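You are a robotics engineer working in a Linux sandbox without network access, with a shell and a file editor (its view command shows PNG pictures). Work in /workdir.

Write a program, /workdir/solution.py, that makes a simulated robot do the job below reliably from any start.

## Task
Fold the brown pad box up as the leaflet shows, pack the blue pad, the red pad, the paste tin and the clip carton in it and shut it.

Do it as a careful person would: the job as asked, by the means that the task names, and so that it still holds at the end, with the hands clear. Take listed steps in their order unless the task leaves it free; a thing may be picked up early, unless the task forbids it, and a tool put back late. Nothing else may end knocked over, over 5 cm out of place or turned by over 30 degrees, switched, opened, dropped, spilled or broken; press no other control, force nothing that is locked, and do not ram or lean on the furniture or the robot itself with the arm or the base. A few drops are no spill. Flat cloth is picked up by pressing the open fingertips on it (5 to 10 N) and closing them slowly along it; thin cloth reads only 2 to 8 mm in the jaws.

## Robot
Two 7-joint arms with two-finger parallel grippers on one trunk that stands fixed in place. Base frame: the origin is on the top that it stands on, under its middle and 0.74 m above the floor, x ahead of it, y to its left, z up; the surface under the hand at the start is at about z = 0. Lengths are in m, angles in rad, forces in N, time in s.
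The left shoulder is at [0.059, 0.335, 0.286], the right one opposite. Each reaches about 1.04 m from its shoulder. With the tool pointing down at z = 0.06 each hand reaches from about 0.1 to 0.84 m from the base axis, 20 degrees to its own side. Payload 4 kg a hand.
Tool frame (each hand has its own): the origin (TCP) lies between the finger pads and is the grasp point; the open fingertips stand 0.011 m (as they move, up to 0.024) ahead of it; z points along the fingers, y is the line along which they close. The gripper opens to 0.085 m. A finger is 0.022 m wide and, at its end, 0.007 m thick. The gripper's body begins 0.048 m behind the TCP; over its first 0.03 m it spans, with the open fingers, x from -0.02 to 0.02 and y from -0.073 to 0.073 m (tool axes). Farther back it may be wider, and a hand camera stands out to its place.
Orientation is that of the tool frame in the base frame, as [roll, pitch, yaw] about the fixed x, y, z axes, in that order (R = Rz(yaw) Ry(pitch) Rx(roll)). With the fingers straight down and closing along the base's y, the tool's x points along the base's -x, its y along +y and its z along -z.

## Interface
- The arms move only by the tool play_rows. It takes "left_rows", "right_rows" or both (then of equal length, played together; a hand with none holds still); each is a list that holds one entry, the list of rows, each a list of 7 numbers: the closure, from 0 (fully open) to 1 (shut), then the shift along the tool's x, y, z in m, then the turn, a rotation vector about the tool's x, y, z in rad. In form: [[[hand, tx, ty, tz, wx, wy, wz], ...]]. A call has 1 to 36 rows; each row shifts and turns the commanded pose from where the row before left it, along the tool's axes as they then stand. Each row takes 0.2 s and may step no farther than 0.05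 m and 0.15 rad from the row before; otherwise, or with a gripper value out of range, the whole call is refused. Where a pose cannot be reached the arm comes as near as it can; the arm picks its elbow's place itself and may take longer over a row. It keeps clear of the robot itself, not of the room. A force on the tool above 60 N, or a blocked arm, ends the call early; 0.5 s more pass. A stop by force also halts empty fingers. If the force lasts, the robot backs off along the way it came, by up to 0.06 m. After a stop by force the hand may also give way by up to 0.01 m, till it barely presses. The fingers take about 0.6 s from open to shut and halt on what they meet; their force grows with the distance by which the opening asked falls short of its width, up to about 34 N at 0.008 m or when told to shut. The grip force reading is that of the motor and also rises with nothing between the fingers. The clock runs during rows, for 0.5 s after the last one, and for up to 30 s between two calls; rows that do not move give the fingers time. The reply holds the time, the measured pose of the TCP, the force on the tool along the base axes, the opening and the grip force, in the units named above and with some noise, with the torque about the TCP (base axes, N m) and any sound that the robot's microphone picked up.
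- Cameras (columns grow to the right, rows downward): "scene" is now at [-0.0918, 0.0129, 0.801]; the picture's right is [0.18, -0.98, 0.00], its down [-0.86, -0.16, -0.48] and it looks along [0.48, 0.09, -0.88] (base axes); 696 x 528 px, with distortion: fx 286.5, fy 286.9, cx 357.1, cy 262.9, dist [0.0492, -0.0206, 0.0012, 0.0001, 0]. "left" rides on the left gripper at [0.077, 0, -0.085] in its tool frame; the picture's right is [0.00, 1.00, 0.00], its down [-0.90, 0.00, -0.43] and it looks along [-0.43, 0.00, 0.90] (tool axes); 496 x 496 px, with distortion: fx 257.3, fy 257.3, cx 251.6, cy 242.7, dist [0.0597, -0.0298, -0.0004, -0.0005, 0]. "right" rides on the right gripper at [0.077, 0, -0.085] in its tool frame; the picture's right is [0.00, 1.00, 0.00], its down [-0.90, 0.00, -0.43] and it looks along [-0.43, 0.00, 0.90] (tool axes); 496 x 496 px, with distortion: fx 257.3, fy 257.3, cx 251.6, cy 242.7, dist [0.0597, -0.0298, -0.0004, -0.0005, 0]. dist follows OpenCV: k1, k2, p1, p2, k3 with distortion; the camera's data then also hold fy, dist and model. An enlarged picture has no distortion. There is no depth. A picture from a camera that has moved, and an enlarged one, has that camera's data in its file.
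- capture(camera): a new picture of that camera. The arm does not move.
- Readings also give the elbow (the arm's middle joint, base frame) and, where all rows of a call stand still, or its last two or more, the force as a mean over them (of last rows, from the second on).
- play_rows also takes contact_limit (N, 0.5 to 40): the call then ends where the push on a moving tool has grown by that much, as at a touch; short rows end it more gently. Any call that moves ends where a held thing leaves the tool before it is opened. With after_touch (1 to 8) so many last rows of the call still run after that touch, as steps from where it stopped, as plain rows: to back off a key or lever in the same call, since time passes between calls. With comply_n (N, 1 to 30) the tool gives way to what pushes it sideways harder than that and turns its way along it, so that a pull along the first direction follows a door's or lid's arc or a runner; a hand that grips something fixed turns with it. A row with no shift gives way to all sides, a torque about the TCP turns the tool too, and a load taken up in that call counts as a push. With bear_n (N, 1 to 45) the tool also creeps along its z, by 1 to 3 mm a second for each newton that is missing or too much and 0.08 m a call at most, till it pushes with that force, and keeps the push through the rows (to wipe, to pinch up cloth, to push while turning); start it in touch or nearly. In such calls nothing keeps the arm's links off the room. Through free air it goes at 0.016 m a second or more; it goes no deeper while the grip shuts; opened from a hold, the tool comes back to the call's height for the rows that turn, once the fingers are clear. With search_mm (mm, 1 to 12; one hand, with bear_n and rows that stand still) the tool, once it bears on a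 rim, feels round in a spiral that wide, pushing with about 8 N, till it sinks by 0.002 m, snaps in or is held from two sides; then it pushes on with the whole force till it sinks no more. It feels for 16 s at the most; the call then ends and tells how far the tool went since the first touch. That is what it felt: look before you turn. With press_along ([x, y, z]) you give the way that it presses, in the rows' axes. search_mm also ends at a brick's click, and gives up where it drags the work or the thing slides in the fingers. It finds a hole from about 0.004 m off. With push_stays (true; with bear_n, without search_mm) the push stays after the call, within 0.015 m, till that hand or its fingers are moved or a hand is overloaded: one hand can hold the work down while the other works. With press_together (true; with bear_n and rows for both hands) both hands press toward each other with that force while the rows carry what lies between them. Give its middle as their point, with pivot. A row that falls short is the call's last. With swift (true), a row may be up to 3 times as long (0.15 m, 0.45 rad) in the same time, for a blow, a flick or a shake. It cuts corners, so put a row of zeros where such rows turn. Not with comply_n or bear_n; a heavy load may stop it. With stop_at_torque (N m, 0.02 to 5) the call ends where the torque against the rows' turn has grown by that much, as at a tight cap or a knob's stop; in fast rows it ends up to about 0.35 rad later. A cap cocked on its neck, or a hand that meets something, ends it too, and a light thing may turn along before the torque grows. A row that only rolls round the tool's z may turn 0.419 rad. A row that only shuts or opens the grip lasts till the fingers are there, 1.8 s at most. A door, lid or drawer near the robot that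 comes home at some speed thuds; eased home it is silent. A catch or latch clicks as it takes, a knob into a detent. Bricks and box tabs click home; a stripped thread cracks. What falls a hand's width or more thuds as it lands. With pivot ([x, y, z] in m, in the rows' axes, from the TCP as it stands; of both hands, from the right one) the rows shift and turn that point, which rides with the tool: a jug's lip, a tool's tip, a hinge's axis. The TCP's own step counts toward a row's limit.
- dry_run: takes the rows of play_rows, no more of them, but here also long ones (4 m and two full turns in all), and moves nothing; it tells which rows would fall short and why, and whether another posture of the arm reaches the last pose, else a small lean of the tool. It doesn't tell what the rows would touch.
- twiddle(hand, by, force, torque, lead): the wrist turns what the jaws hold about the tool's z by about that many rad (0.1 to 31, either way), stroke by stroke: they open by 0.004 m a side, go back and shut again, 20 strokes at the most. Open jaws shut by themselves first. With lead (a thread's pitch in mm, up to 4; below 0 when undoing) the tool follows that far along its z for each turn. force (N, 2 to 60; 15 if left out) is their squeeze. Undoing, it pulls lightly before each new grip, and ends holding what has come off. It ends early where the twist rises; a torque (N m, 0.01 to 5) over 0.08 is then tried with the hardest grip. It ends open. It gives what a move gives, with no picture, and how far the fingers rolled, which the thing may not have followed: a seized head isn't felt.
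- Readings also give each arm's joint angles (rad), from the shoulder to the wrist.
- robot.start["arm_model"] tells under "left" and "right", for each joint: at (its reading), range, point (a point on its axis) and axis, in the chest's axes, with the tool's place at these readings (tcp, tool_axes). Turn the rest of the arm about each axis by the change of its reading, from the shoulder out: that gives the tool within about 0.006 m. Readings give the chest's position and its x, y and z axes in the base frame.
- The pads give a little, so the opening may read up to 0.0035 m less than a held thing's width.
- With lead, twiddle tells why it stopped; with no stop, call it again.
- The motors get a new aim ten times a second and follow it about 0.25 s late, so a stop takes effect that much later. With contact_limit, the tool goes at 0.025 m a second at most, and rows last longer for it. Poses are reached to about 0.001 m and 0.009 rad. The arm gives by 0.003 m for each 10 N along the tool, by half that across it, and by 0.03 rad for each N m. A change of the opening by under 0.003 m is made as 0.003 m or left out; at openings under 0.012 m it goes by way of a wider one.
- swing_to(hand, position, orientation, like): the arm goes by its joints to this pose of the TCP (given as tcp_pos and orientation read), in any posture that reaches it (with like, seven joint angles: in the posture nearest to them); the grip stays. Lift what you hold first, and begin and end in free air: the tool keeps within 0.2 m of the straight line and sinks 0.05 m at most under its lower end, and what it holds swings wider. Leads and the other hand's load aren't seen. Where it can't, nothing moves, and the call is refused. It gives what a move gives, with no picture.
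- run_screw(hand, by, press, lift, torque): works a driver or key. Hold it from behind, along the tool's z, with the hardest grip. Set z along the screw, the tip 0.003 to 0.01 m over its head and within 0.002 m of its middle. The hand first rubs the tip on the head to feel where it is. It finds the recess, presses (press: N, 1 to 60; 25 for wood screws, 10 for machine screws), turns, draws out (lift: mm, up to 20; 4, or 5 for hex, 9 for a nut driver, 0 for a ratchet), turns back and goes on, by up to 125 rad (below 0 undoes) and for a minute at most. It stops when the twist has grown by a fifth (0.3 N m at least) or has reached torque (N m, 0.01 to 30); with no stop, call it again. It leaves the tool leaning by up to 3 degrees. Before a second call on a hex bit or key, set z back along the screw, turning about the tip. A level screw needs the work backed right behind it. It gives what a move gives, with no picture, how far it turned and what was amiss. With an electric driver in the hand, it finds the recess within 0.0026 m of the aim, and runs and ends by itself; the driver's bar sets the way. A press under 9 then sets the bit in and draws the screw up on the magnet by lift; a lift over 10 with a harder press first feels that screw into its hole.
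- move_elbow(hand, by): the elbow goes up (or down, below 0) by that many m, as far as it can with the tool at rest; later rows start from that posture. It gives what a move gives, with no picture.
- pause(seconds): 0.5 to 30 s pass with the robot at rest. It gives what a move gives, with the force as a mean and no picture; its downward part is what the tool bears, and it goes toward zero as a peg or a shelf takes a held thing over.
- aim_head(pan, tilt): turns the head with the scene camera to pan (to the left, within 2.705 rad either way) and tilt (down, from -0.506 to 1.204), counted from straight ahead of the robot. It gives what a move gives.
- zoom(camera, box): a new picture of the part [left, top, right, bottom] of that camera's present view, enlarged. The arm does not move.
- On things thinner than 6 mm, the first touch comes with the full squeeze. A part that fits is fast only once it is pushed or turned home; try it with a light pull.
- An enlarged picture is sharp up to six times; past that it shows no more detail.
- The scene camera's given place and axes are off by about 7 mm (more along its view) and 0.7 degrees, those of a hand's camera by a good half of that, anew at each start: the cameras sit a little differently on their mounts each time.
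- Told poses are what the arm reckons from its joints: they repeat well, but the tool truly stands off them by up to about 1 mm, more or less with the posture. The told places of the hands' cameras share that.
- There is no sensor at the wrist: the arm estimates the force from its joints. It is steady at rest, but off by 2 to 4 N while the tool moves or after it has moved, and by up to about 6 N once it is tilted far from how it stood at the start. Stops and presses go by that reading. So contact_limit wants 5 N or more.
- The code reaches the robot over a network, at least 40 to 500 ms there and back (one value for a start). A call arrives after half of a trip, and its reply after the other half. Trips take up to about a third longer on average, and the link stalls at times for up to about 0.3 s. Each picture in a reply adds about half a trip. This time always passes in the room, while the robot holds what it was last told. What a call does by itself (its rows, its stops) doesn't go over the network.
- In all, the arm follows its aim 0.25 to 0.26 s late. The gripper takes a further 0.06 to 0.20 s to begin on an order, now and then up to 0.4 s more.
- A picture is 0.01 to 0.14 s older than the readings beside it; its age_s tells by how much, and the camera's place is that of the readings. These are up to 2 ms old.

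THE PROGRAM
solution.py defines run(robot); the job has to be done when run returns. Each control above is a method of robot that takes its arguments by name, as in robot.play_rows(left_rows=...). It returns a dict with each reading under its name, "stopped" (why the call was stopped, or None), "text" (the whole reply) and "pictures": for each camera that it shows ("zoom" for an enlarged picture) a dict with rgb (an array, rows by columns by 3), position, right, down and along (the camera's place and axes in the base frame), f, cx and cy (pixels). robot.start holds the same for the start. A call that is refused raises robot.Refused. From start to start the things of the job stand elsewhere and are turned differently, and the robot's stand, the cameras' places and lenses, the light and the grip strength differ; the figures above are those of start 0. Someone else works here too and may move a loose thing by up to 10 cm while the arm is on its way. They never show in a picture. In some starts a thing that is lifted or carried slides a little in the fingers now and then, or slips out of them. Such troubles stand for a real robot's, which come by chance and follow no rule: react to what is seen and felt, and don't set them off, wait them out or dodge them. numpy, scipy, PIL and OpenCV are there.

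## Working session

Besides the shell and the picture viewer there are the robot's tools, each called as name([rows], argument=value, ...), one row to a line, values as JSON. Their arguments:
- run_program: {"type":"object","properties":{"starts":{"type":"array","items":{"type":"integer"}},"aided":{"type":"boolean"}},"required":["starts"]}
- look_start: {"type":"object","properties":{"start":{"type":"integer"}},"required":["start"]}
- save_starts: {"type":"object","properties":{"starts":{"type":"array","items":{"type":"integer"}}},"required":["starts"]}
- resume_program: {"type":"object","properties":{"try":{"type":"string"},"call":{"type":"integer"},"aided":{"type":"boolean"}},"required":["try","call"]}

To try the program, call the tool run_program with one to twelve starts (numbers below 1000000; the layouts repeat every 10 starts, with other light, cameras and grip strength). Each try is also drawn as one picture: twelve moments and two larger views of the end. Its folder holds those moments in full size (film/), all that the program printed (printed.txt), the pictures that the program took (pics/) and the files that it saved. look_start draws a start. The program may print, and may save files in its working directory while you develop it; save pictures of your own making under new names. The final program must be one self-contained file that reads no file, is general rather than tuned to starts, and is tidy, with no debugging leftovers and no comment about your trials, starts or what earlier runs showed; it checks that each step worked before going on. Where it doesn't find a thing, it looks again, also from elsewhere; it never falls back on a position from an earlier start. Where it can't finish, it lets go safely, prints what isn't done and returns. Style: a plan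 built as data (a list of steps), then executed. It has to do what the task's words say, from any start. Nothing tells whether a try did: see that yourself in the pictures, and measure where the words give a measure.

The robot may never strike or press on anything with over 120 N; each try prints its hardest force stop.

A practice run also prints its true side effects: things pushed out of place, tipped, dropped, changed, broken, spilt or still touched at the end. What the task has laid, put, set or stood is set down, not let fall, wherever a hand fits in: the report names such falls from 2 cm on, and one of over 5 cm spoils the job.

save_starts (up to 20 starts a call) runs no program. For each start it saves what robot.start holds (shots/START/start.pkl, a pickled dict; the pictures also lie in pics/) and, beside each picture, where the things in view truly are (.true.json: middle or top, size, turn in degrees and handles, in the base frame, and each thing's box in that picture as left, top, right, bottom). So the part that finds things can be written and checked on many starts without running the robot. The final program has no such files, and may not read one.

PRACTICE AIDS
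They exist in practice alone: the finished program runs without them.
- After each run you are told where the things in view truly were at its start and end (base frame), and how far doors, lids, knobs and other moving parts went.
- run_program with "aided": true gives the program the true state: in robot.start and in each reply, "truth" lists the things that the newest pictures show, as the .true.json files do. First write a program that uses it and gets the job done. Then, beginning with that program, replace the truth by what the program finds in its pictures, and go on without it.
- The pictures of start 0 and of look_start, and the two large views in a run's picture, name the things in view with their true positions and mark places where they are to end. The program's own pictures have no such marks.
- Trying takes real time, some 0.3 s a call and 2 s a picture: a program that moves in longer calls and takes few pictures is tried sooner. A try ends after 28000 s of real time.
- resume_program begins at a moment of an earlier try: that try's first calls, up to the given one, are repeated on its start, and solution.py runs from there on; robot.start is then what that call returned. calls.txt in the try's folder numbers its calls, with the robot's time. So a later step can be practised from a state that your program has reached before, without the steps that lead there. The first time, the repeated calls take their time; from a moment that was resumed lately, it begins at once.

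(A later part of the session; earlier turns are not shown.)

```bash
cd /workdir; cat src/b_arm.py
```

```text
# ---------------------------------------------------------------- the robot's shape

FINGER_HALF_WIDTH, FINGER_THICKNESS, SHUT_REACH = 0.011, 0.0065, 0.024
FULL_OPENING = 0.085
Pose = namedtuple("Pose", "at axes opening")

# Capsules (end, end, radius) round the camera mast with its foot, bracket and head.
MAST = [((0, 0, 0.1), (-0.16, 0, 0.72), 0.04), ((0, 0, 0), (0, 0, 0.045), 0.048),
        ((-0.09, 0, 0.085), (0.058, 0, 0.085), 0.022), ((-0.16, 0, 0.8), (-0.16, 0, 0.84), 0.095)]
MAST = [(np.array(a, float), np.array(b, float), r) for a, b, r in MAST]


def closure(opening):
    return float(np.interp(opening, [0, 0.0211, 0.0419, 0.0643, 0.085], [1, 0.75, 0.5, 0.25, 0]))


def reach(opening):
    """How far the fingertips stand ahead of the TCP."""
    return np.sqrt(0.0572 ** 2 - (opening / 2 - 0.0063) ** 2) - 0.033


def hand_spheres(opening):
    """Centres (tool frame) and radii; the first FINGERTIPS of them may touch the work."""
    w, tip = opening / 2, reach(opening)
    rows = [(0, s * (w + y), tip - z, r) for y, z, r in ((0.002, 0.01, 0.01), (0.005, 0.028, 0.012)) for s in (1, -1)]
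    rows += [(0, s * (w * 0.95 + 0.017), tip - 0.052, 0.017) for s in (1, -1)]
    rows += [(0, s * (w * 0.25 + 0.04), -0.062, 0.022) for s in (1, -1)]
    rows += [(0, 0, -0.07, 0.025), (0, 0, -0.11, 0.04), (0.077, 0, -0.095, 0.025)]
    rows += [(0.055, s * 0.022, -0.165, 0.028) for s in (1, -1)]
    rows += [(0, 0, z, 0.045) for z in (-0.16, -0.21, -0.26, -0.31)]
    rows = np.array(rows)
    return rows[:, :3], rows[:, 3]


FINGERTIPS = 4
LINK_RADII = np.array([0.052] * 7 + [0.047] * 4)


def about(axis, angles):
    """Rotations about one axis by many angles."""
    k = np.cross(np.eye(3), axis)
    angles = angles[..., None, None]
    return np.eye(3) + np.sin(angles) * k + (1 - np.cos(angles)) * (k @ k)


class Arm:
    """Kinematics of one arm, for many postures at once."""

    def __init__(self, model, chest):
        self.readings = np.array(model["at"])
        self.axes = unit(model["axis"])
        self.points = np.array(model["point"]) + chest
        self.tcp = np.array(model["tcp"]) + chest
        self.tool = Rotation.from_matrix(np.array(model["tool_axes"]).T).as_matrix()
        self.low, self.high = np.array(model["range"]).T
        tcp, self.upright_tool, points, axes = self.forward(np.zeros(7))
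        self.signs = np.sign(axes[:, 1] + axes[:, 2])
        self.shoulder = np.array([points[0, 0], points[0, 1], points[1, 2]])
        self.upper, self.fore, self.hand = np.diff([points[1, 2], points[3, 2], points[5, 2], tcp[2]])
        self.column = (self.shoulder * [1, 1, 0], self.shoulder, 0.07)

    def forward(self, joints):
        rotation, shift = np.eye(3), np.zeros(joints.shape[:-1] + (3,))
        points, axes = [], []
        for j in range(7):
            points.append(rotation @ self.points[j] + shift)
            axes.append(rotation @ self.axes[j] + 0 * shift)
            rotation = rotation @ about(self.axes[j], joints[..., j] - self.readings[j])
            shift = points[-1] - rotation @ self.points[j]
        return rotation @ self.tcp + shift, rotation @ self.tool, np.stack(points, -2), np.stack(axes, -2)

    def elbow(self, wrist, swivel):
        """The elbow's place, swung out of the upright plane, and the room left in its bend."""
        span = norm(wrist - self.shoulder, axis=-1, keepdims=True)
        along = (wrist - self.shoulder) / span
        across = unit(np.cross(along, UP))
        cosine = (span ** 2 - self.upper ** 2 - self.fore ** 2) / (2 * self.upper * self.fore)
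        bend = np.arccos(np.clip(cosine[..., 0], -1, 1))
        ahead = (span ** 2 + self.upper ** 2 - self.fore ** 2) / (2 * span)
        aside = np.sqrt(np.maximum(self.upper ** 2 - ahead ** 2, 1e-6))
        out = np.cross(across, along) * np.cos(swivel) + across * np.sin(swivel)
        return self.shoulder + along * ahead + out * aside, np.minimum(bend - 0.4, self.high[3] - bend)

    def inverse(self, elbow, wrist, axes):
        """Joint angles for both ways of bending the wrist, stacked on a new first axis."""
        upper, fore = unit(elbow - self.shoulder), unit(wrist - elbow)
        hinge = unit(np.cross(upper, fore))
        q1 = np.arctan2(upper[..., 1], upper[..., 0])
        q2 = np.arccos(np.clip(upper[..., 2], -1, 1))
        side = np.stack([-np.sin(q1), np.cos(q1), 0 * q1], -1)
        q3 = np.arctan2((np.cross(side, hinge) * upper).sum(-1), (side * hinge).sum(-1))
        q4 = np.arccos(np.clip((upper * fore).sum(-1), -1, 1))
        rest = np.stack([np.cross(hinge, fore), hinge, fore], -2) @ axes @ self.upright_tool.T
        q5 = np.arctan2(rest[..., 1, 2], rest[..., 0, 2])
        q6 = np.arccos(np.clip(rest[..., 2, 2], -1, 1))
        q7 = np.arctan2(rest[..., 2, 1], -rest[..., 2, 0])
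        both = [np.stack([q1, q2, q3, q4, q5 + flip, q6 * np.cos(flip), q7 + flip], -1) for flip in (0, np.pi)]
        return wrap(np.array(both) * self.signs)

    def links(self, elbow, wrist):
        """Sphere centres along the upper arm and the forearm."""
        upper = [self.shoulder + (elbow - self.shoulder) * f for f in np.linspace(0.2, 1, 7)]
        fore = [elbow + (wrist - elbow) * f for f in (0.2, 0.4, 0.6, 0.8)]
        return np.stack(upper + fore, -2)

    def fence(self, centres):
        """How far spheres keep from the plane behind the mast, which an arm does not reach through."""
        x, y, z = np.moveaxis(centres, -1, 0)
        return np.hypot(y - 0.15 * self.shoulder[1], np.maximum(x + 0.26 * z, 0)).min(-1) - 0.03

    def spheres(self, joints, opening):
        tcp, axes, points, _ = self.forward(joints)
        offsets, radii = hand_spheres(opening)
        hand = tcp[..., None, :] + offsets @ np.swapaxes(axes, -1, -2)
        links = self.links(points[..., 3, :], points[..., 5, :])
        return np.concatenate([hand, links], -2), np.concatenate([radii, LINK_RADII])


# ---------------------------------------------------------------- the bench

CELL = 0.0125
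CELLS = np.arange(-64, 64) * CELL
GROUND = np.stack(np.meshgrid(CELLS, CELLS, [0.0], indexing="ij"), -1)[:, :, 0]


def depth_in(mask):
    """How far each cell lies inside a mask; below zero outside it."""
    return (ndimage.distance_transform_edt(mask) - ndimage.distance_transform_edt(~mask)) * CELL


class Bench:
    """Where the bench is clear, and how far a point in space is from whatever stands on or round it."""

    def __init__(self, wood, things, board):
        self.wood, self.things, self.board = wood, things, board
        self.footing, self.leeway, self.berth = depth_in(wood), -depth_in(things | board), -depth_in(things)
        heights = np.where(things, np.minimum(3 * depth_in(things), 0.25), 0.001 * ~wood)
        heights[board] = 0.03
        # Behind the robot the arms stay over the bench, for a wall may stand where it ends.
        sides = ConvexHull(GROUND[wood][:, :2]).equations
        rear = sides[sides[:, 0] < -0.3]
        heights[(GROUND[..., :2] @ rear[:, :2].T + rear[:, 2]).max(-1, initial=0) > 0] = 1.0
        self.field = ndimage.distance_transform_edt(heights[..., None] <= np.arange(30) * CELL) * CELL - CELL / 2

    @staticmethod
    def cells(points):
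        index = np.rint((points - [CELLS[0], CELLS[0], 0]) / CELL).astype(int)
        return tuple(np.moveaxis(np.clip(index, 0, [len(CELLS) - 1, len(CELLS) - 1, 29]), -1, 0))

    def support(self, points):
        """How far each point lies inside the bench's edge."""
        return self.footing[self.cells(points)[:2]]

    def margin(self, points):
        """How far each point lies from the things on the bench."""
        return self.leeway[self.cells(points)[:2]]

    def apart(self, points):
        """The same, but for the board."""
        return self.berth[self.cells(points)[:2]]

    def room(self, centres, radii):
        return (self.field[self.cells(centres)] - radii).min(-1)


# ---------------------------------------------------------------- choosing how to do a stroke

SWIVELS = rad(np.array([0, -20, 20, -40, 40, -60, 60, -80, 80]))
HOVER = 0.1
ENOUGH = 0.025
Option = namedtuple("Option", "penalty keys axes place")
Menu = namedtuple("Menu", "options at axes centres clear first", defaults=[0])
Way = namedtuple("Way", "hand option cost joints start centres")
HAND_RADII = hand_spheres(0)[1]
BODY_RADII = np.concatenate([HAND_RADII, LINK_RADII])


def hovering(pose, height=HOVER):
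    """The pose raised so that the fingertips are at least that high."""
    tip = pose.at[2] + pose.axes[2, 2] * reach(pose.opening) - abs(pose.axes[2, 1]) * pose.opening / 2
    return pose._replace(at=pose.at + UP * max(height - tip, 0.0))


def tightness(clearance):
    return np.where(clearance < 0, np.inf, 3 * np.maximum(1 - clearance / ENOUGH, 0) ** 2)


def to_capsules(centres, radii, capsules):
    return np.min([(to_segment(centres, a, b) - radii).min(-1) - r for a, b, r in capsules], 0)


def make_menu(options, obstacles=()):
    """The options in which the hand clears the bench and, at each key pose, (points, how many spheres may touch)."""
    at = np.array([[key.at for key in option.keys] for option in options])
    axes = np.array([[key.axes for key in option.keys] for option in options])
    shapes = np.array([hand_spheres(key.opening)[0] for key in options[0].keys])
    centres = at[:, :, None] + shapes @ np.swapaxes(axes, -1, -2)
    clear = (centres[..., 2] - HAND_RADII)[..., FINGERTIPS:].min((1, 2))
    for k, (points, first) in enumerate(obstacles):
        clear = np.minimum(clear, 2 * gap(centres[:, k, first:], HAND_RADII[first:], points, 0.002))
    kept = np.flatnonzero(clear > 0)
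    return Menu([options[i] for i in kept], at[kept], axes[kept], centres[kept], clear[kept])


def placed(menu, box):
    """A menu that was made in the box's own frame, for the place where the box lies."""
    rotation, shift = box.frame()
    return menu._replace(at=menu.at @ rotation.T + shift, axes=rotation @ menu.axes,
                         centres=menu.centres @ rotation.T + shift)


def ways(arms, hand, menu, bench, now=None, most=None, tried=()):
    """The options that this hand can carry out, each in its two best postures, the cheapest first."""
    if not menu:
        return []
    arm = arms[hand]
    fixed = MAST + [arms[OTHER[hand]].column]
    wrist = menu.at - menu.axes[..., 2] * arm.hand
    clear = np.minimum(menu.clear, to_capsules(menu.centres, HAND_RADII, fixed + [arm.column]).min(1))
    clear = np.min([clear, arm.fence(menu.centres).min(1),
                    bench.room(menu.centres[..., menu.first:, :], HAND_RADII[menu.first:]).min(1)], 0)
    alive = np.flatnonzero((clear > 0) & (arm.elbow(wrist, 0.0)[1].min(1) > 0.04))
    if not len(alive):
        return []
    wrist, axes = wrist[alive, None], menu.axes[alive, None]
    elbow, _ = arm.elbow(wrist, SWIVELS[:, None, None])
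    links = arm.links(elbow, wrist)
    room = np.min([to_capsules(links, LINK_RADII, fixed), bench.room(links, LINK_RADII), arm.fence(links),
                   links[..., 2].min(-1) - 0.12], (0, -1))
    joints = arm.inverse(elbow, wrist, axes)
    joints[..., 1:, :] = joints[..., :1, :] + np.cumsum(wrap(np.diff(joints, axis=-2)), -2)
    margin = np.minimum(joints - arm.low, arm.high - joints).min((-1, -2))
    cost = (np.array([menu.options[i].penalty for i in alive])[:, None] + 0.3 * np.abs(SWIVELS)
            + tightness(np.minimum(clear[alive, None], room))
            + np.where(margin < 0.04, np.inf, 1.5 * np.maximum(1 - margin / 0.3, 0) ** 2)
            + np.abs(np.diff(joints, axis=-2)).max((-1, -2), initial=0.8) - 0.8)
    if now is not None:
        cost = cost + 0.12 * np.abs(joints[..., 0, :] - now).max(-1)
    for way in tried:
        cost = cost + (way.hand == hand) * np.exp(-norm(joints[..., 0, :] - way.joints, axis=-1) ** 2 / 0.5)
    bend, cost = cost.argmin(0), cost.min(0)
    cost[cost > np.sort(cost, 1)[:, 1:2]] = np.inf
    order = np.argsort(cost, None)[:np.isfinite(cost).sum()]
    if most and len(order) > most:
        order = np.append(order[:(most + 1) // 2], order[np.linspace((most + 1) // 2, len(order) - 1, most // 2, dtype=int)])
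    return [Way(hand, menu.options[alive[n]], cost[n, s], joints[bend[n, s], n, s, 0],
                Pose(menu.at[alive[n], 0], menu.axes[alive[n], 0], menu.options[alive[n]].keys[0].opening),
                np.concatenate([menu.centres[alive[n]], links[n, s]], -2))
            for n, s in zip(*np.unravel_index(order, cost.shape))]


def pairs(workers, helpers, stroke, count=1):
    """The cheapest (cost, worker, helper) in which the two arms keep clear of each other."""
    found = []
    if not helpers:
        return found
    bodies = np.array([helper.centres for helper in helpers])
    costs = np.array([helper.cost for helper in helpers])
    spots = np.array([helper.option.place for helper in helpers])
    for worker in workers:
        total = costs + stroke.twist(worker.option.place, spots)
        limit = found[-1][0] - worker.cost if len(found) == count else np.inf
        for mine, theirs in stroke.meetings:
            near = np.flatnonzero(total < limit)
            swept = worker.centres[mine].reshape(-1, 3)
            room = gap(bodies[near, theirs], BODY_RADII, swept, np.resize(BODY_RADII, len(swept)))
            total[near] += tightness(room - 0.016)
        if total.min() < limit:
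            found.append((worker.cost + total.min(), worker, helpers[total.argmin()]))
            found = sorted(found, key=lambda pair: pair[0])[:count]
    return found
```

```bash
cd /workdir; cat src/c_rig.py
```

```text
# ---------------------------------------------------------------- moving the arms

POSTURES = np.array([[-2.95, -0.5, -1.8, 0.6, -2.95, -1.95, -2.95], [2.95, 1.5, 1.8, 2.48, 2.95, 1.95, 2.95]])
TUCKED = np.array([0, -0.3, 0, 2.25, 0, 1.19, 0])
RAISED = np.array([0, 0.15, 0, 1.65, 0, 1.34, 0])


class Rig:
    """The robot, with the poses that its hands were last told to take."""

    def __init__(self, robot):
        self.robot = robot
        self.reading = robot.start
        chest = np.array(robot.start["chest position"])
        self.arms = {hand: Arm(robot.start["arm_model"][hand], chest) for hand in HANDS}
        self.aim = {hand: self.measured(hand) for hand in HANDS}
        self.random = np.random.default_rng(0)
        self.bench = None

    def call(self, control, **arguments):
        reply = getattr(self.robot, control)(**arguments)
        if "left_tcp_pos" in reply:
            self.reading = reply
        return reply

    def measured(self, hand):
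        axes = Rotation.from_euler("xyz", self.reading[hand + "_orientation"]).as_matrix()
        opening = float(np.clip(self.reading[hand + "_gripper_width"], 0, FULL_OPENING))
        return Pose(np.array(self.reading[hand + "_tcp_pos"], float), axes, opening * (opening > 0.002))

    def settle(self, hand):
        """Go on from where the hand has come to stand."""
        self.aim[hand] = self.measured(hand)._replace(opening=self.aim[hand].opening)
        return self.aim[hand]

    def force(self, hand):
        return np.array(self.reading[hand + "_contact_force"], float)

    def joints(self, hand):
        return np.array(self.reading[hand + "_joint angles"], float)

    def body(self, hand):
        return self.arms[hand].spheres(self.joints(hand), self.aim[hand].opening)

    def shape(self):
        """Spheres round the whole robot but its head."""
        posts = MAST[:-1] + [arm.column for arm in self.arms.values()]
        parts = [(np.linspace(a, b, 24)[:22], np.full(22, r)) for a, b, r in posts] + [self.body(hand) for hand in HANDS]
        return np.vstack([centres for centres, _ in parts]), np.concatenate([radii for _, radii in parts]) + 0.012

    def lag(self, hand):
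        """How far the hand stands from where it was sent."""
        return self.measured(hand).at - self.aim[hand].at

    @staticmethod
    def between(start, poses, step):
        """The poses with others put in, so that each is one row from the one before."""
        path = []
        for pose in poses:
            spin = Rotation.from_matrix(start.axes.T @ pose.axes).as_rotvec()
            count = max(1, int(np.ceil(max(norm(pose.at - start.at) / step, norm(spin) / 0.14))))
            for f in np.arange(1, count + 1) / count:
                path.append(Pose(start.at + (pose.at - start.at) * f,
                                 start.axes @ Rotation.from_rotvec(spin * f).as_matrix(),
                                 start.opening + (pose.opening - start.opening) * f))
            start = pose
        return path

    @staticmethod
    def rows(start, path):
        return [[[closure(b.opening), *map(float, (b.at - a.at) @ a.axes),
                  *map(float, Rotation.from_matrix(a.axes.T @ b.axes).as_rotvec())]
                 for a, b in zip([start] + path, path)]]

    def play(self, poses, step=0.04, carrying=False, **options):
        """Take each hand through its poses; tells whether that ran to its end.

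        Card that slides out of half-open fingers also stops the robot, which matters only when carrying."""
        paths = {hand: self.between(self.aim[hand], list(poses[hand]), step) for hand in poses}
        length = max(map(len, paths.values()))
        paths = {hand: path + path[-1:] * (length - len(path)) for hand, path in paths.items()}
        reply = self.call("play_rows", **{hand + "_rows": self.rows(self.aim[hand], path[:36]) for hand, path in paths.items()}, **options)
        stopped = reply["stopped"] or ""
        row = re.search(r"row (\d+)", stopped)
        played = int(row[1]) if row else min(length, 36)
        self.aim.update({hand: path[played - 1] for hand, path in paths.items()})
        if stopped:
            aims = dict(self.aim)
            for hand in HANDS:
                self.settle(hand)
            if carrying or "held thing" not in stopped:
                return False
            self.play({hand: [aims[hand]] for hand in HANDS if hand in paths or norm(aims[hand].at - self.aim[hand].at) > 0.002}, 0.008)
        return played == length or self.play({hand: path[played:] for hand, path in paths.items()}, step, carrying, **options)

    def move(self, hand, *poses, **options):
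        return self.play({hand: poses}, **options)

    def shift(self, hand, by, **options):
        return self.move(hand, self.aim[hand]._replace(at=self.aim[hand].at + by), **options)

    def grip(self, hand, opening):
        if abs(opening - self.aim[hand].opening) > 0.001:
            self.move(hand, self.aim[hand]._replace(opening=opening))

    def reaches(self, poses):
        """Whether each arm can follow its poses from the posture that it has."""
        reply = self.robot.dry_run(**{hand + "_rows": self.rows(self.aim[hand], list(poses[hand])) for hand in poses})
        return "fall short" not in reply["text"]

    def rise(self, *hands):
        for hand in hands + hands[:-1]:
            pose = hovering(self.aim[hand])
            if pose.at[2] > self.aim[hand].at[2] + 0.005:
                self.move(hand, pose)
                if norm(self.lag(hand)) > 0.004:
                    self.settle(hand)

    def clearance(self, hand, joints, obstacles):
        """The room round an arm that travels through these postures."""
        arm, other = self.arms[hand], self.arms[OTHER[hand]]
        centres, radii = arm.spheres(joints, self.aim[hand].opening)
        n = len(HAND_RADII)
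        folded = norm(centres[..., :n, None, :] - centres[..., None, n:n + 5:2, :], axis=-1).min(-1) - radii[:n] - LINK_RADII[0]
        return np.min([to_capsules(centres, radii, MAST + [other.column]), arm.fence(centres),
                       to_capsules(centres[..., :n, :], radii[:n], [arm.column]), folded.min(-1),
                       norm(centres[..., n - 1, :2] - arm.shoulder[:2], axis=-1) - 0.11,
                       gap(centres, radii, *self.body(OTHER[hand])) - 0.012, (centres[..., 2] - radii).min(-1) - 0.05,
                       gap(centres[..., :n, :], radii[:n], obstacles[obstacles[:, 2] > 0.045], 0.005),
                       self.bench.room(centres, radii)], 0)

    def route(self, hand, goal, obstacles):
        """Postures to pass through on a clear way to the goal, or None."""
        start = self.joints(hand)
        at_start, at_goal = self.clearance(hand, np.array([start, goal]), obstacles)

        def clear(a, b):
            a, b = np.broadcast_arrays(np.atleast_2d(a), b)
            good = np.arange(len(a))
            for samples in (3, 22):
                joints = a[good, None] + (b - a)[good, None] * np.linspace(0, 1, samples + 1)[1:, None]
                wanted = np.minimum(at_start + 0.04 * np.abs(joints - start).max(-1), at_goal + 0.04 * np.abs(joints - goal).max(-1))
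                if len(good):
                    good = good[(self.clearance(hand, joints, obstacles) > np.minimum(wanted, 0.025) - 0.005).all(1)]
            return good

        if at_goal < -0.004:
            return None
        if len(clear(start, goal)):
            return [goal]
        for count, scatter in ((120, 0.2), (300, 0.4), (400, 0.6)):
            vias = start + (goal - start) * self.random.uniform(0, 1, (count, 7))
            drawn = np.array([TUCKED, RAISED])[self.random.integers(2, size=count)]
            vias[:, 1:6] += (drawn - vias)[:, 1:6] * self.random.uniform(0, 1, (count, 1))
            vias = np.clip(vias + self.random.normal(0, scatter, vias.shape) * [1, 0.5, 1, 0.5, 1, 1, 1], *POSTURES)
            couples = np.array(list(itertools.product(vias[clear(start, vias)], vias[clear(goal, vias)]))).reshape(-1, 2, 7)
            lengths = sum(norm(b - a, axis=1) for a, b in ((start, couples[:, 0]), couples.swapaxes(0, 1), (couples[:, 1], goal)))
            couples = couples[np.argsort(lengths * self.random.uniform(1, 1 + scatter, len(lengths)))[:3 * count]]
            for first, second in couples[clear(couples[:, 0], couples[:, 1])]:
                return [first, second, goal] if (first != second).any() else [first, goal]
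        return None

    def swing(self, hand, goal, pose=None, halvings=3):
        """Go straight by the joints, in hops short enough for swing_to to take the same way; tells whether it did."""
        arm, start = self.arms[hand], self.joints(hand)
        tcp, axes, points, _ = arm.forward(np.linspace(start, goal, 12))
        direct = (to_segment(tcp, tcp[0], tcp[-1] + 1e-6).max() < 0.1 and tcp[:, 2].min() > tcp[[0, -1], 2].min() - 0.03
                  and np.abs(goal - start)[:6].max() < 1.3)
        if direct or not halvings:
            end = pose or Pose(tcp[-1], axes[-1], 0)
            try:
                reply = self.call("swing_to", hand=hand, position=end.at.tolist(), like=goal.tolist(),
                                  orientation=Rotation.from_matrix(end.axes).as_euler("xyz").tolist())
            except self.robot.Refused:
                print('    room', self.clearance(hand, np.array([start, goal]), np.zeros((0, 3))), start, goal)  #D
                if halvings < 3:
                    return False
            else:
                end = self.measured(hand) if reply["stopped"] else end
                self.aim[hand] = end._replace(opening=self.aim[hand].opening)
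                return not reply["stopped"] and norm(self.reading[hand + "_elbow"] - points[-1, 3]) < 0.04
        return self.swing(hand, (start + goal) / 2, None, halvings - 1) and self.swing(hand, goal, pose, halvings - 1)

    def make_room(self, hand, obstacles):
        """Ease a hand away from whatever it stands close to."""
        joints = self.joints(hand) + self.random.normal(0, 0.06, (200, 7))
        room = self.clearance(hand, np.vstack([joints, self.joints(hand)]), obstacles)
        tcp, axes, _, _ = self.arms[hand].forward(joints)
        room[:-1] -= np.maximum(self.aim[hand].at[2] - tcp[:, 2], 0)
        if room[-1] < 0.008 and room.argmax() < len(joints):
            self.move(hand, Pose(tcp[room.argmax()], axes[room.argmax()], self.aim[hand].opening))

    def travel(self, hand, joints, obstacles, pose=None):
        """Bring an arm through free air to a posture, which is that of the pose if one is given."""
        self.rise(hand)
        if pose and np.abs(joints - self.joints(hand)).max() < 0.03:
            return self.move(hand, pose._replace(opening=self.aim[hand].opening))
        for _ in range(3):
            route = self.route(hand, joints, obstacles)
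            if route is None:
                return False
            if all(self.swing(hand, via) for via in route[:-1]) and self.swing(hand, joints, pose):
                return True
            self.make_room(hand, obstacles)
        return False

    def stand_aside(self, hand, centres, obstacles, room=0.08):
        """Take an arm the shortest way to where it is well clear of these points."""
        arm, now = self.arms[hand], self.joints(hand)
        self.rise(hand)
        if gap(*self.body(hand), centres, 0.05) > room:
            return True
        joints = np.array([[pan, *shape[1:6], roll] for pan in np.linspace(-2.9, 2.9, 21) for shape in (TUCKED, RAISED)
                           for roll in np.clip(now[6] + np.array([-1.5, 0, 1.5]), -2.9, 2.9)])
        cost = (np.abs(joints - now) @ [1, 0.5, 0.3, 0.3, 0.2, 0.2, 0.2] + tightness(self.clearance(hand, joints, obstacles) - 0.01)
                + 60 * np.maximum(room - gap(*arm.spheres(joints, self.aim[hand].opening), centres, 0.05), 0))
        return any(self.travel(hand, joints[n], obstacles) for n in np.argsort(cost)[:9:2] if np.isfinite(cost[n]))

    def take_places(self, wanted, obstacles):
        """Bring each hand over the start of its way, in an order that keeps them apart; an idle arm stands aside."""
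        self.rise(*HANDS)
        swept = {way.hand: way.centres.reshape(-1, 3) for way in wanted}
        for hand in set(HANDS) - set(swept):
            self.stand_aside(hand, swept[OTHER[hand]], obstacles)
        waiting = {way.hand: way for way in wanted}
        for attempt in range(4):
            for hand in [*waiting, *waiting][:2 * len(waiting) - 1]:
                if hand in waiting and self.travel(hand, waiting[hand].joints, obstacles, waiting[hand].start):
                    del waiting[hand]
            if not waiting:
                return self.play({way.hand: [way.start] for way in wanted})
            way = list(waiting.values())[attempt % len(waiting)]
            passage = self.arms[way.hand].spheres(np.linspace(self.joints(way.hand), way.joints, 8), 0.0)[0]
            self.stand_aside(OTHER[way.hand], passage.reshape(-1, 3), obstacles, 0.1 + 0.05 * attempt)
            waiting = {way.hand: way, **{other.hand: other for other in wanted}}
        return False

    def bear(self, hand, push, idle=None):
        """Lower a hand that stands on or just over the work till it presses with about that force."""
        depth = 0.004 + push / 5000 if idle is None else 0.002
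        idle = self.force(hand)[2] if idle is None else idle
        for _ in range(5):
            self.shift(hand, -UP * depth, step=0.004)
            missing = push - (self.force(hand)[2] - idle)
            if missing < 0.12 * push:
                return True
            depth = min(missing / 2600, 0.006)
        return False
```

```bash
cd /workdir; cat src/c_sight.py
```

```text
# ---------------------------------------------------------------- pictures

def sample(image, uv):
    """The image's values at many points; zero outside it."""
    uv = np.asarray(uv, np.float32)
    rows = uv.reshape(-1, uv.shape[-2], 2)
    return cv2.remap(image, rows, None, cv2.INTER_LINEAR).reshape(uv.shape[:-1] + image.shape[2:])


def blur(image, sigma):
    return cv2.GaussianBlur(image.astype(np.float32), (0, 0), sigma)


def ramp(values, none, full):
    return np.clip((values - none) / (full - none), 0, 1)


CARD_TINT = np.array([0.17, 0.27])


class View:
    """One picture with its camera. The mount is the camera's error, as a turn and a shift in its own axes."""

    def __init__(self, picture, camera, mount, cast):
        self.picture, self.camera, self.mount, self.cast = picture, camera, mount, cast
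        self.told_axes = Rotation.from_matrix(np.column_stack([picture[k] for k in ("right", "down", "along")])).as_matrix()
        self.told_at = np.array(picture["position"], float)
        self.focal = np.array([picture["f"], picture.get("fy", picture["f"])])
        self.centre = np.array([picture["cx"], picture["cy"]])
        self.lens = picture["dist"] if picture.get("dist") is not None else np.zeros(5)
        self.light = np.log(blur(picture["rgb"], 0.9) + 6)
        soft = np.log(blur(picture["rgb"], 1.3) + 6)
        self.tint = soft[..., :2] - soft[..., 1:] - np.float32(cast)  # red over green, green over blue
        red, yellow = self.tint[..., 0], self.tint[..., 1]
        self.brown = (red + yellow > 0.2) & (red > 0.04) & (red < 0.45) & (yellow > 0.08)
        blue = ramp(red + yellow, -0.12, -0.35)
        self.colours = {"blue": blue, "red": ramp(red - yellow, 0.2, 0.4) * ramp(red, 0.25, 0.4),
                        "orange": ramp(red - yellow / 2, 0.1, 0.16) * ramp(red - yellow, 0.32, 0.18),
                        "plain": ramp(red + yellow, 0.32, 0.2) * (1 - blue)}
        grey = self.light.mean(-1)
        slope = np.dstack([cv2.Sobel(grey, cv2.CV_32F, *d, scale=0.125) for d in ((1, 0), (0, 1))])
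        usable = cv2.erode(self.brown.astype(np.uint8), np.ones((5, 5), np.uint8), borderValue=0)
        self.slope = np.dstack([slope, usable.astype(np.float32)])

    def pose(self, mount=None):
        mount = self.mount if mount is None else mount
        return self.told_at + self.told_axes @ mount[3:], self.told_axes @ Rotation.from_rotvec(mount[:3]).as_matrix()

    def project(self, points, mount=None):
        at, axes = self.pose(mount)
        local = (points - at) @ axes
        x, y = np.moveaxis(local[..., :2] / np.maximum(local[..., 2:], 1e-3), -1, 0)
        k1, k2, p1, p2, k3 = self.lens
        r = np.minimum(x * x + y * y, 2.6)
        swell = 1 + r * (k1 + r * (k2 + r * k3))
        bent = [x * swell + 2 * p1 * x * y + p2 * (r + 2 * x * x), y * swell + p1 * (r + 2 * y * y) + 2 * p2 * x * y]
        return np.clip(np.stack(bent, -1) * self.focal + self.centre, -5000, 5000)

    def shows(self, points):
        uv = self.project(points)
        return ((uv > 1) & (uv < np.array(self.light.shape[1::-1]) - 2)).all(-1)

    def behind(self, points, centres, radii):
        """Which points these spheres hide."""
        eye = self.pose()[0]
        away = norm(centres - eye, axis=1)
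        return (unit(points - eye) @ unit(centres - eye).T > np.sqrt(np.maximum(1 - (radii / away) ** 2, 0))).any(-1)

    def edge(self, uv, normals):
        """How clearly an edge runs square to each normal, from 0 to 1, and whether the spot can be judged."""
        found = sample(self.slope, uv)
        across = (found[..., :2] * normals).sum(-1) ** 2
        power = np.maximum(across - 3 * ((found[..., :2] ** 2).sum(-1) - across), 0)
        usable = found[..., 2] > 0.99
        return usable * power / (power + 0.02 ** 2), usable


# ---------------------------------------------------------------- finding the box by its edges

def panel_edges(name):
    """Points along a panel's cut edges and its own crease, on both faces: (point, direction, outward normal, on the crease)."""
    panel = PANELS[name]
    corners = np.array(panel.outline, float)
    lines = [(a, b, corners.mean(0)) for a, b in zip(corners, np.roll(corners, -1, 0))]
    if name == "base":
        lines += [(np.array([v, s * 0.047]), np.array([v, s * 0.0835]), np.array([2 * v - 0.057, s * 0.065]))
                  for v in (0.055, 0.0595) for s in (1, -1)]
    rows = []
    for a, b, inside in lines:
        along = unit(b - a)
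        out = np.array([along[1], -along[0]])
        out *= np.sign((a - inside) @ out)
        creases = [other for other, p in PANELS.items() if name in (other, p.parent) and p.parent
                   and abs(along @ p.out) < 0.01 and abs((a - p.hinge) @ p.out) < 0.001]
        if creases and creases != [name]:
            continue
        count = max(1, int(norm(b - a) / 0.009))
        for f, z in itertools.product((np.arange(count) + 0.5) / count, (0, CARD)):
            point = a + (b - a) * f
            if name == "inner" and point[0] > 0.154 and 0.047 < abs(point[1]) < 0.0835:
                point = point + [0.003, 0]
            rows.append((*point, z, *along, 0, *out, 0, len(creases)))
    return np.array(rows)


EDGES = {name: panel_edges(name) for name in PANELS}


def lineage(name):
    """A panel and those that carry it."""
    return [name] + lineage(PANELS[name].parent) if name else []


HULLS = {name: ConvexHull(panel.outline) for name, panel in PANELS.items()}
CARRIES = {name: np.array([name in lineage(other) for other in PANELS]) for name in PANELS}


def visible_edges(box, eye, names=PANELS):
    """Points on the edges of these panels that the box does not hide from the eye, their directions and their panels."""
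    frames = {name: box.frame(name) for name in PANELS}
    points, directions, owners = [], [], []
    for name in names:
        rows, (rotation, shift), fold = EDGES[name], frames[name], rad(box.folds[name])
        sight = (eye - shift) @ rotation - rows[:, :3]
        face, edge = sight[:, 2] * (rows[:, 2] - CARD / 2) > 0, (sight * rows[:, 6:9]).sum(1)
        parent = (sight[:, 2] * np.cos(fold) - edge * np.sin(fold)) * (rows[:, 2] - CARD / 2) > 0
        crease = np.where((rows[:, 2] > 0) == (fold > 0), face & parent, face | parent) & (abs(fold) > 0.5)
        rows = rows[np.where(rows[:, 9], crease, face | (edge > 0))]
        mitre = rows[:, 6:9] * rows[:, 9:] * (CARD / 2 - rows[:, 2:3]) * np.tan(fold / 2)
        points.append((rows[:, :3] + mitre) @ rotation.T + shift)
        directions.append(rows[:, 3:6] @ rotation.T)
        owners += [list(PANELS).index(name)] * len(rows)
    points, directions = np.vstack(points), np.vstack(directions)
    seen = np.ones(len(points), bool)
    for name, (rotation, shift) in frames.items():
        local, far = (points - shift) @ rotation, (eye - shift) @ rotation
        height, top = local[:, 2] - CARD / 2, far[2] - CARD / 2
        crossing = local[:, :2] + (far[:2] - local[:, :2]) * (height / (height - top))[:, None]
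        seen &= ~((height * np.sign(top) < -0.0021) & (outside_by(HULLS[name], crossing) < 0))
    return points[seen], directions[seen], np.array(owners, int)[seen]


def traced(view, points, directions, offsets):
    """For edge points: their pixels, the step in the picture per metre across the edge, and what is seen that far across."""
    uv = view.project(points)
    normals = unit(view.project(points + 0.001 * directions) - uv)[:, ::-1] * [1, -1]
    across = normals * view.focal[0] / norm(points - view.pose()[0], axis=1, keepdims=True)
    return uv, across, *view.edge(uv[:, None] + across[:, None] * np.array(offsets)[:, None], normals[:, None])


def agreement(box, views, names=PANELS, play=0.0007):
    """How much of these panels' edges the pictures show: the sum of their clarity, and how many were judged."""
    total = np.zeros(2)
    for view in views:
        points, directions, _ = visible_edges(box, view.pose()[0], names)
        if len(points):
            *_, clarity, usable = traced(view, points, directions, (-play, 0, play))
            total += (clarity.max(1) * usable[:, 1]).sum(), usable[:, 1].sum()
    return total


def evidence(box, views, names=PANELS, play=0.0007):
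    """Edges that are seen, less those that should be and are not."""
    return agreement(box, views, names, play) @ [2, -1]


OFFSETS = np.arange(-28, 29) * 0.0005


def align(box, views, firm=(), spreads=(0.004, 0.002, 0.001), cameras=()):
    """The box moved and bent till its edges lie on those in the pictures; the cameras' mounts may be fitted too."""
    bent = [name for name in PANELS if abs(box.folds[name]) > 8 and name not in firm]
    slack = np.array([0.02, 0.02, 0.1] + [0.03] * len(bent) + ([0.01] * 3 + [0.005] * 3) * len(cameras))
    mounts = {view.camera: view.mount for view in views}
    before = np.concatenate([np.zeros(3 + len(bent))] + [mounts[camera] for camera in cameras])
    for spread in spreads:
        profiles, slopes = [], []
        for view in views:
            points, directions, owners = visible_edges(box, view.pose()[0])
            uv, across, clarity, usable = traced(view, points, directions, OFFSETS)
            moves = [AHEAD, LEFT, np.cross(UP, points - box.at(0, 0))]
            moves += [np.cross(np.cross(box.way(*PANELS[name].out, 0, name), box.way(0, 0, 1, name)),
                               points - box.at(*PANELS[name].hinge, CARD / 2, name)) * CARRIES[name][owners, None] for name in bent]
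            moved = [view.project(points + 1e-4 * move) for move in moves]
            moved += [view.project(points, view.mount + 1e-4 * step) if camera == view.camera else uv
                      for camera in cameras for step in np.eye(6)]
            kept = usable[:, np.abs(OFFSETS) <= 2 * spread].all(1)
            profiles.append(clarity[kept])
            slopes.append((((np.array(moved) - uv) * across).sum(-1) / ((across ** 2).sum(-1) + 1) / 1e-4).T[kept])
        profiles, slopes = np.vstack(profiles), np.vstack(slopes)
        change = np.zeros(len(slack))
        for _ in range(25):
            weights = profiles * np.exp(-0.5 * ((OFFSETS - (slopes @ change)[:, None]) / spread) ** 2) * 0.0002 / spread ** 3
            change = np.linalg.solve(slopes.T @ (slopes * weights.sum(1)[:, None]) + np.diag(slack ** -2.0),
                                     slopes.T @ (weights @ OFFSETS) - before / slack ** 2)
        before = before + change
        box = box.moved(box.place + change[:3]).folded({name: box.folds[name] + np.rad2deg(step) for name, step in zip(bent, change[3:])})
        for camera, step in zip(cameras, change[3 + len(bent):].reshape(-1, 6)):
            mounts[camera] += step
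    return box


def unfolded(box, views, names):
    """The box with each of these creases in turn set to the angle that the pictures bear out best."""
    carried = [other for other in PANELS if set(names) & set(lineage(other))]
    for name in names * min(len(names), 2):
        angles = box.folds[name] + np.arange(-120, 121, 4)
        trials = [box.folded({name: angle}) for angle in angles if -45 * ("ear" in name) - 8 < angle < 112]
        box = max(trials, key=lambda trial: evidence(trial, views, carried, 0.0014) - 0.04 * abs(trial.folds[name] - box.folds[name]))
    return box


def search(box, views, middle, radius, headings):
    """The box at the likeliest places within a radius of the middle, the best first."""
    step, half = 0.004, 70
    count = int(radius / step) + half
    ticks = np.arange(-count, count + 1) * step
    ground = np.stack(np.meshgrid(middle[0] + ticks, middle[1] + ticks, [CARD], indexing="ij"), -1)[:, :, 0]
    field, cover = 0, 0
    for view in views:
        uv = view.project(ground)
        fine = view.focal[0] * step / view.pose()[0][2]
        grey = sample(blur(view.light.mean(-1), 0.4 * fine), uv)
        usable = cv2.erode(np.uint8(sample(view.slope[..., 2].copy(), uv) > 0.99), np.ones((3, 3), np.uint8))
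        slope = cv2.Sobel(grey, cv2.CV_32F, 0, 1, scale=0.125) + 1j * cv2.Sobel(grey, cv2.CV_32F, 1, 0, scale=0.125)
        field, cover = field + usable * slope ** 2 / (np.abs(slope) ** 2 + 0.025 ** 2), cover + usable
    field = field / np.maximum(cover, 1)
    spectrum = fft.fft2(ndimage.gaussian_filter(field, 0.7), [fft.next_fast_len(len(ticks))] * 2)
    eye, found = views[0].pose()[0], []
    for heading in headings:
        trial = box.moved([*middle[:2], heading])
        points, directions, _ = visible_edges(trial, eye)
        ends = [(eye + (p - eye) * ((eye[2] - CARD) / (eye[2] - p[:, 2]))[:, None])[:, :2] for p in (points, points + 0.001 * directions)]
        along = unit(ends[1] - ends[0]) @ [1, 1j]
        pattern = np.zeros(spectrum.shape, complex)
        np.add.at(pattern, tuple(np.rint((ends[0] - middle[:2]) / step).astype(int).T), -along ** 2)
        scores = fft.ifft2(spectrum * fft.fft2(pattern).conj()).real[half:len(ticks) - half, half:len(ticks) - half]
        i, j = np.unravel_index(scores.argmax(), scores.shape)
        found.append((scores[i, j], trial.moved([*ground[i + half, j + half, :2], heading])))
    return [trial for _, trial in sorted(found, key=lambda pair: -pair[0])]


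def clearness(box, views):
    """The share of the box's edges that the pictures bear out; low too where little of it is in view."""
    seen, judged = agreement(box, views)
    return seen / (judged + 30)


def track(box, views, firm):
    """The box where the pictures show it, at its last place or some way off."""
    fits = [align(box, views, firm)]
    if clearness(fits[0], views) < 0.74:
        overhead = [view for view in views if view.camera == "scene"]
        trials = search(box, overhead, box.place, 0.13, box.place[2] + rad(np.arange(-45, 46, 3)))
        fits += [align(trial, views, firm) for trial in trials[:3]]
    return max(fits, key=lambda fit: evidence(fit, views))


def discover(box, views, firm):
    """The box at the likeliest place on the whole bench."""
    fits = [(align(trial, [view], firm), view) for view in views
            for trial in search(box, [view], np.zeros(3), 0.55, rad(np.arange(0, 360, 3)))[:4]]
    return max(fits, key=lambda pair: evidence(pair[0], pair[1:]))[0]


# ---------------------------------------------------------------- finding the things by their colours

Thing = namedtuple("Thing", "at heading")  # the middle of its underside, and the direction of its length


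def symmetric(*corners):
    """The convex outline that has these corners and their mirror images."""
    return ConvexHull([(a * x, b * y) for x, y in corners for a in (1, -1) for b in (1, -1)])


def patch(outline, z, inside, round_about):
    """Points in and just round a level outline at a height, with their weights."""
    points = np.array(list(itertools.product(np.arange(-19.5, 20) * 0.003, np.arange(-9.5, 10) * 0.003)))
    points += np.random.default_rng(0).uniform(-0.001, 0.001, points.shape)
    outside = outside_by(outline, points)
    rows = np.column_stack([points, np.full(len(points), z), np.where(outside < 0, inside, round_about * (outside < 0.005))])
    return rows[rows[:, 3] != 0]


PLATE, LINING = symmetric((0.049, 0.007), (0.036, 0.02), (0.017, 0.0225)), symmetric((0.0365, 0), (0.034, 0.013), (0.015, 0.018))
DISC = symmetric(*[0.022 * level(a)[:2] for a in np.linspace(0, np.pi / 2, 6)])
CARTON, LABEL = symmetric((0.035, 0.018)), symmetric((0.03, 0.008))


def pad_looks(colour):
    """A pad is a coloured plate with a plain lining on it; it may also lie face down."""
    return [[(colour, np.vstack([patch(PLATE, 0.005, 1, -1), patch(LINING, 0.018, -1, 0)]) * [1, 1, 1, 1 / 150]),
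             ("plain", patch(LINING, 0.018, 1 / 250, -0.5 / 250))], [(colour, patch(PLATE, 0.018, 1 / 450, -1 / 450))]]


OUTLINES = {"blue pad": PLATE, "red pad": PLATE, "paste tin": DISC, "clip carton": CARTON}
LOOKS = {  # for each way that a thing may lie: (colour, weighted points), all of which have to fit
    "blue pad": pad_looks("blue"), "red pad": pad_looks("red"),
    "paste tin": [[("orange", patch(DISC, 0.022, 1 / 165, -1 / 165))]],
    "clip carton": [[("blue", patch(LABEL, 0.022, 1 / 85, -1 / 85)),
                     ("plain", np.vstack([patch(CARTON, 0.022, 1 / 170, -0.5 / 170), patch(LABEL, 0.022, -1 / 170, 0)]))]],
}


def likeness(look, view, places, thinning=1):
    """How well a thing fits the picture at each (x, y, height, heading), up to about 1."""
    parts = []
    for colour, rows in look:
        points = rows[::thinning, :3] @ np.swapaxes(about(UP, places[:, 3]), 1, 2) + places[:, None, :3]
        parts.append(np.clip(sample(view.colours[colour], view.project(points)) @ rows[::thinning, 3] * thinning, 0, None))
    return np.prod(parts, 0) ** (1 / len(parts))


def best_fit(look, view, place, step, count, angles, thinning=1):
    """(likeness, place) for the best of a grid of places round one."""
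    ticks = np.arange(-count, count + 1) * step
    trials = place + np.array(list(itertools.product(ticks, ticks, [0], angles)))
    scores = likeness(look, view, trials, thinning)
    return scores.max(), trials[scores.argmax()]


def recognise(name, views, middle, radius):
    """(likeness, thing) for the fits within a radius of the middle and at its height, the best first."""
    ticks = np.arange(-radius - 0.05, radius + 0.05, 0.005)
    ground = np.stack(np.meshgrid(middle[0] + ticks, middle[1] + ticks, [middle[2] + 0.015], indexing="ij"), -1)[:, :, 0]
    found = []
    for view in views:
        dense = blur(sample(view.colours[LOOKS[name][0][0][0]], view.project(ground)), 4)
        peaks = (dense == ndimage.maximum_filter(dense, 7)) & (dense > 0.02)
        for seed, look in itertools.product(ground[peaks][np.argsort(np.abs(dense[peaks] - 0.25))[:6]], LOOKS[name]):
            score, place = best_fit(look, view, np.array([*seed[:2], middle[2], 0]), 0.0065, 6, np.arange(9) * np.pi / 9, 5)
            for step in (0.003, 0.0015, 0.0006) if score > 0.2 else ():
                score, place = best_fit(look, view, place, step, 2, np.arange(-2, 3) * step * 35)
            if norm(place[:2] - middle[:2]) < radius:
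                found.append((score, Thing(place[:3], place[3])))
    return sorted(found, key=lambda pair: -pair[0])


def board_under(things):
    """The cells of the board on which the things lie in a row."""
    spots = np.array([thing.at[:2] for thing in things])
    axes = np.linalg.svd(spots - spots.mean(0))[2]
    return (np.abs((GROUND[..., :2] - spots.mean(0)) @ axes.T) < [0.17, 0.075]).all(-1)


# ---------------------------------------------------------------- finding the bench

def opened(mask, cells):
    return cv2.morphologyEx(np.uint8(mask), cv2.MORPH_OPEN, cv2.getStructuringElement(cv2.MORPH_ELLIPSE, (cells, cells))) > 0


def survey(views, body, board):
    """The bench from pictures all round: its wood, and what stands on it. The robot's body is a set of spheres."""
    votes, count = np.zeros(GROUND.shape[:2] + (2,)), np.zeros(GROUND.shape[:2])
    for view in views:
        uv = view.project(GROUND)
        seen = view.shows(GROUND) & ~view.behind(GROUND, *body)
        tint, light = sample(blur(view.tint, 1.5), uv), sample(view.light, uv).mean(-1)
        near = seen & (sample(np.uint8(view.brown), uv) > 0) & (norm(GROUND, axis=-1) < 0.45)
        red, yellow = np.moveaxis(tint - np.median(tint[near], 0), -1, 0)
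        coloured = red + yellow > -0.16
        wood = coloured & (np.abs(red - 0.7 * yellow) < 0.06)
        floor = ~coloured & (light < np.median(light[near]) - 0.45)
        votes[seen] += np.dstack([wood, floor])[seen]
        count += seen
    nearest = tuple(ndimage.distance_transform_edt(count == 0, return_distances=False, return_indices=True))
    wood, floor = np.moveaxis(votes[nearest] > 0.5 * count[nearest][..., None], -1, 0)
    labels, _ = ndimage.label(opened(wood | board, 5))
    wood = labels == np.bincount(labels[labels > 0]).argmax()
    wood = ~opened(~wood, 4)
    within = outside_by(ConvexHull(GROUND[wood][:, :2]), GROUND) < 0
    things = opened(within & ~wood & ~opened(floor, 5), 5)
    return Bench(wood, ndimage.binary_dilation(things, iterations=2, mask=~wood), board)


CAMERAS = (*HANDS, "scene")


class Eyes:
    """The three cameras, with what is known of their errors."""

    def __init__(self, rig):
        self.rig, self.scene = rig, None
        self.mounts = {camera: np.zeros(6) for camera in CAMERAS}
        self.casts = {camera: np.zeros(2) for camera in CAMERAS}

    def read(self, picture, camera):
        return View(picture, camera, self.mounts[camera], self.casts[camera])

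    def view(self, camera):
        return self.read(self.rig.call("capture", camera=camera)["pictures"][camera], camera)

    def aim(self, pan, tilt):
        self.rig.call("aim_head", pan=float(np.clip(pan, -2.7, 2.7)), tilt=float(min(tilt, 1.2)))
        self.scene = self.view("scene")
        return self.scene

    def face(self, point):
        away = point - MAST[-1][0]
        return self.aim(np.arctan2(away[1], away[0]), np.arctan2(-away[2], norm(away[:2])))

    def panorama(self, offset=0.0):
        return [self.aim(pan + offset, 1.2) for pan in (2.2, 1.2, -2.4, -1.6, -0.8, 0.2)]

    def closeup(self, points):
        """An enlarged picture of the part of the scene that holds these points."""
        if not self.scene.shows(points).all():
            self.face(points.mean(0))
        uv = self.scene.project(points)
        middle, half = (uv.min(0) + uv.max(0)) / 2, np.ptp(uv, axis=0).max() / 2 + 16
        box = np.clip([middle - half, middle + half], 0, self.scene.light.shape[1::-1]).astype(int)
        return self.read(self.rig.call("zoom", camera="scene", box=box.ravel().tolist())["pictures"]["zoom"], "scene")

    def look(self, points, cameras):
        return [self.closeup(points) if camera == "scene" else self.view(camera) for camera in cameras]

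    def learn(self, box, views, firm=()):
        """Fit the cameras' mounts and colour casts to pictures of the box; gives the box, or None if they do not agree."""
        before = {view.camera: view.mount.copy() for view in views}
        box = align(box, views, firm, (0.007, 0.005, 0.004, 0.003, 0.002, 0.001, 0.001), list(before))
        shares = [seen / judged for seen, judged in (agreement(box, [view]) for view in views) if judged > 60]
        print('  learn', np.round(shares, 2), '%.2f' % clearness(box, views))  #D
        if min(shares, default=0) < 0.4:
            for camera, mount in before.items():
                self.mounts[camera][:] = mount
            return None
        for camera in before:
            spots = [(view, view.project(box.points())) for view in views if view.camera == camera]
            tints = np.vstack([sample(view.tint, uv)[sample(np.uint8(view.brown), uv) > 0] + view.cast for view, uv in spots])
            if len(tints) > 50:
                self.casts[camera] = np.median(tints, 0) - CARD_TINT
        return box
```

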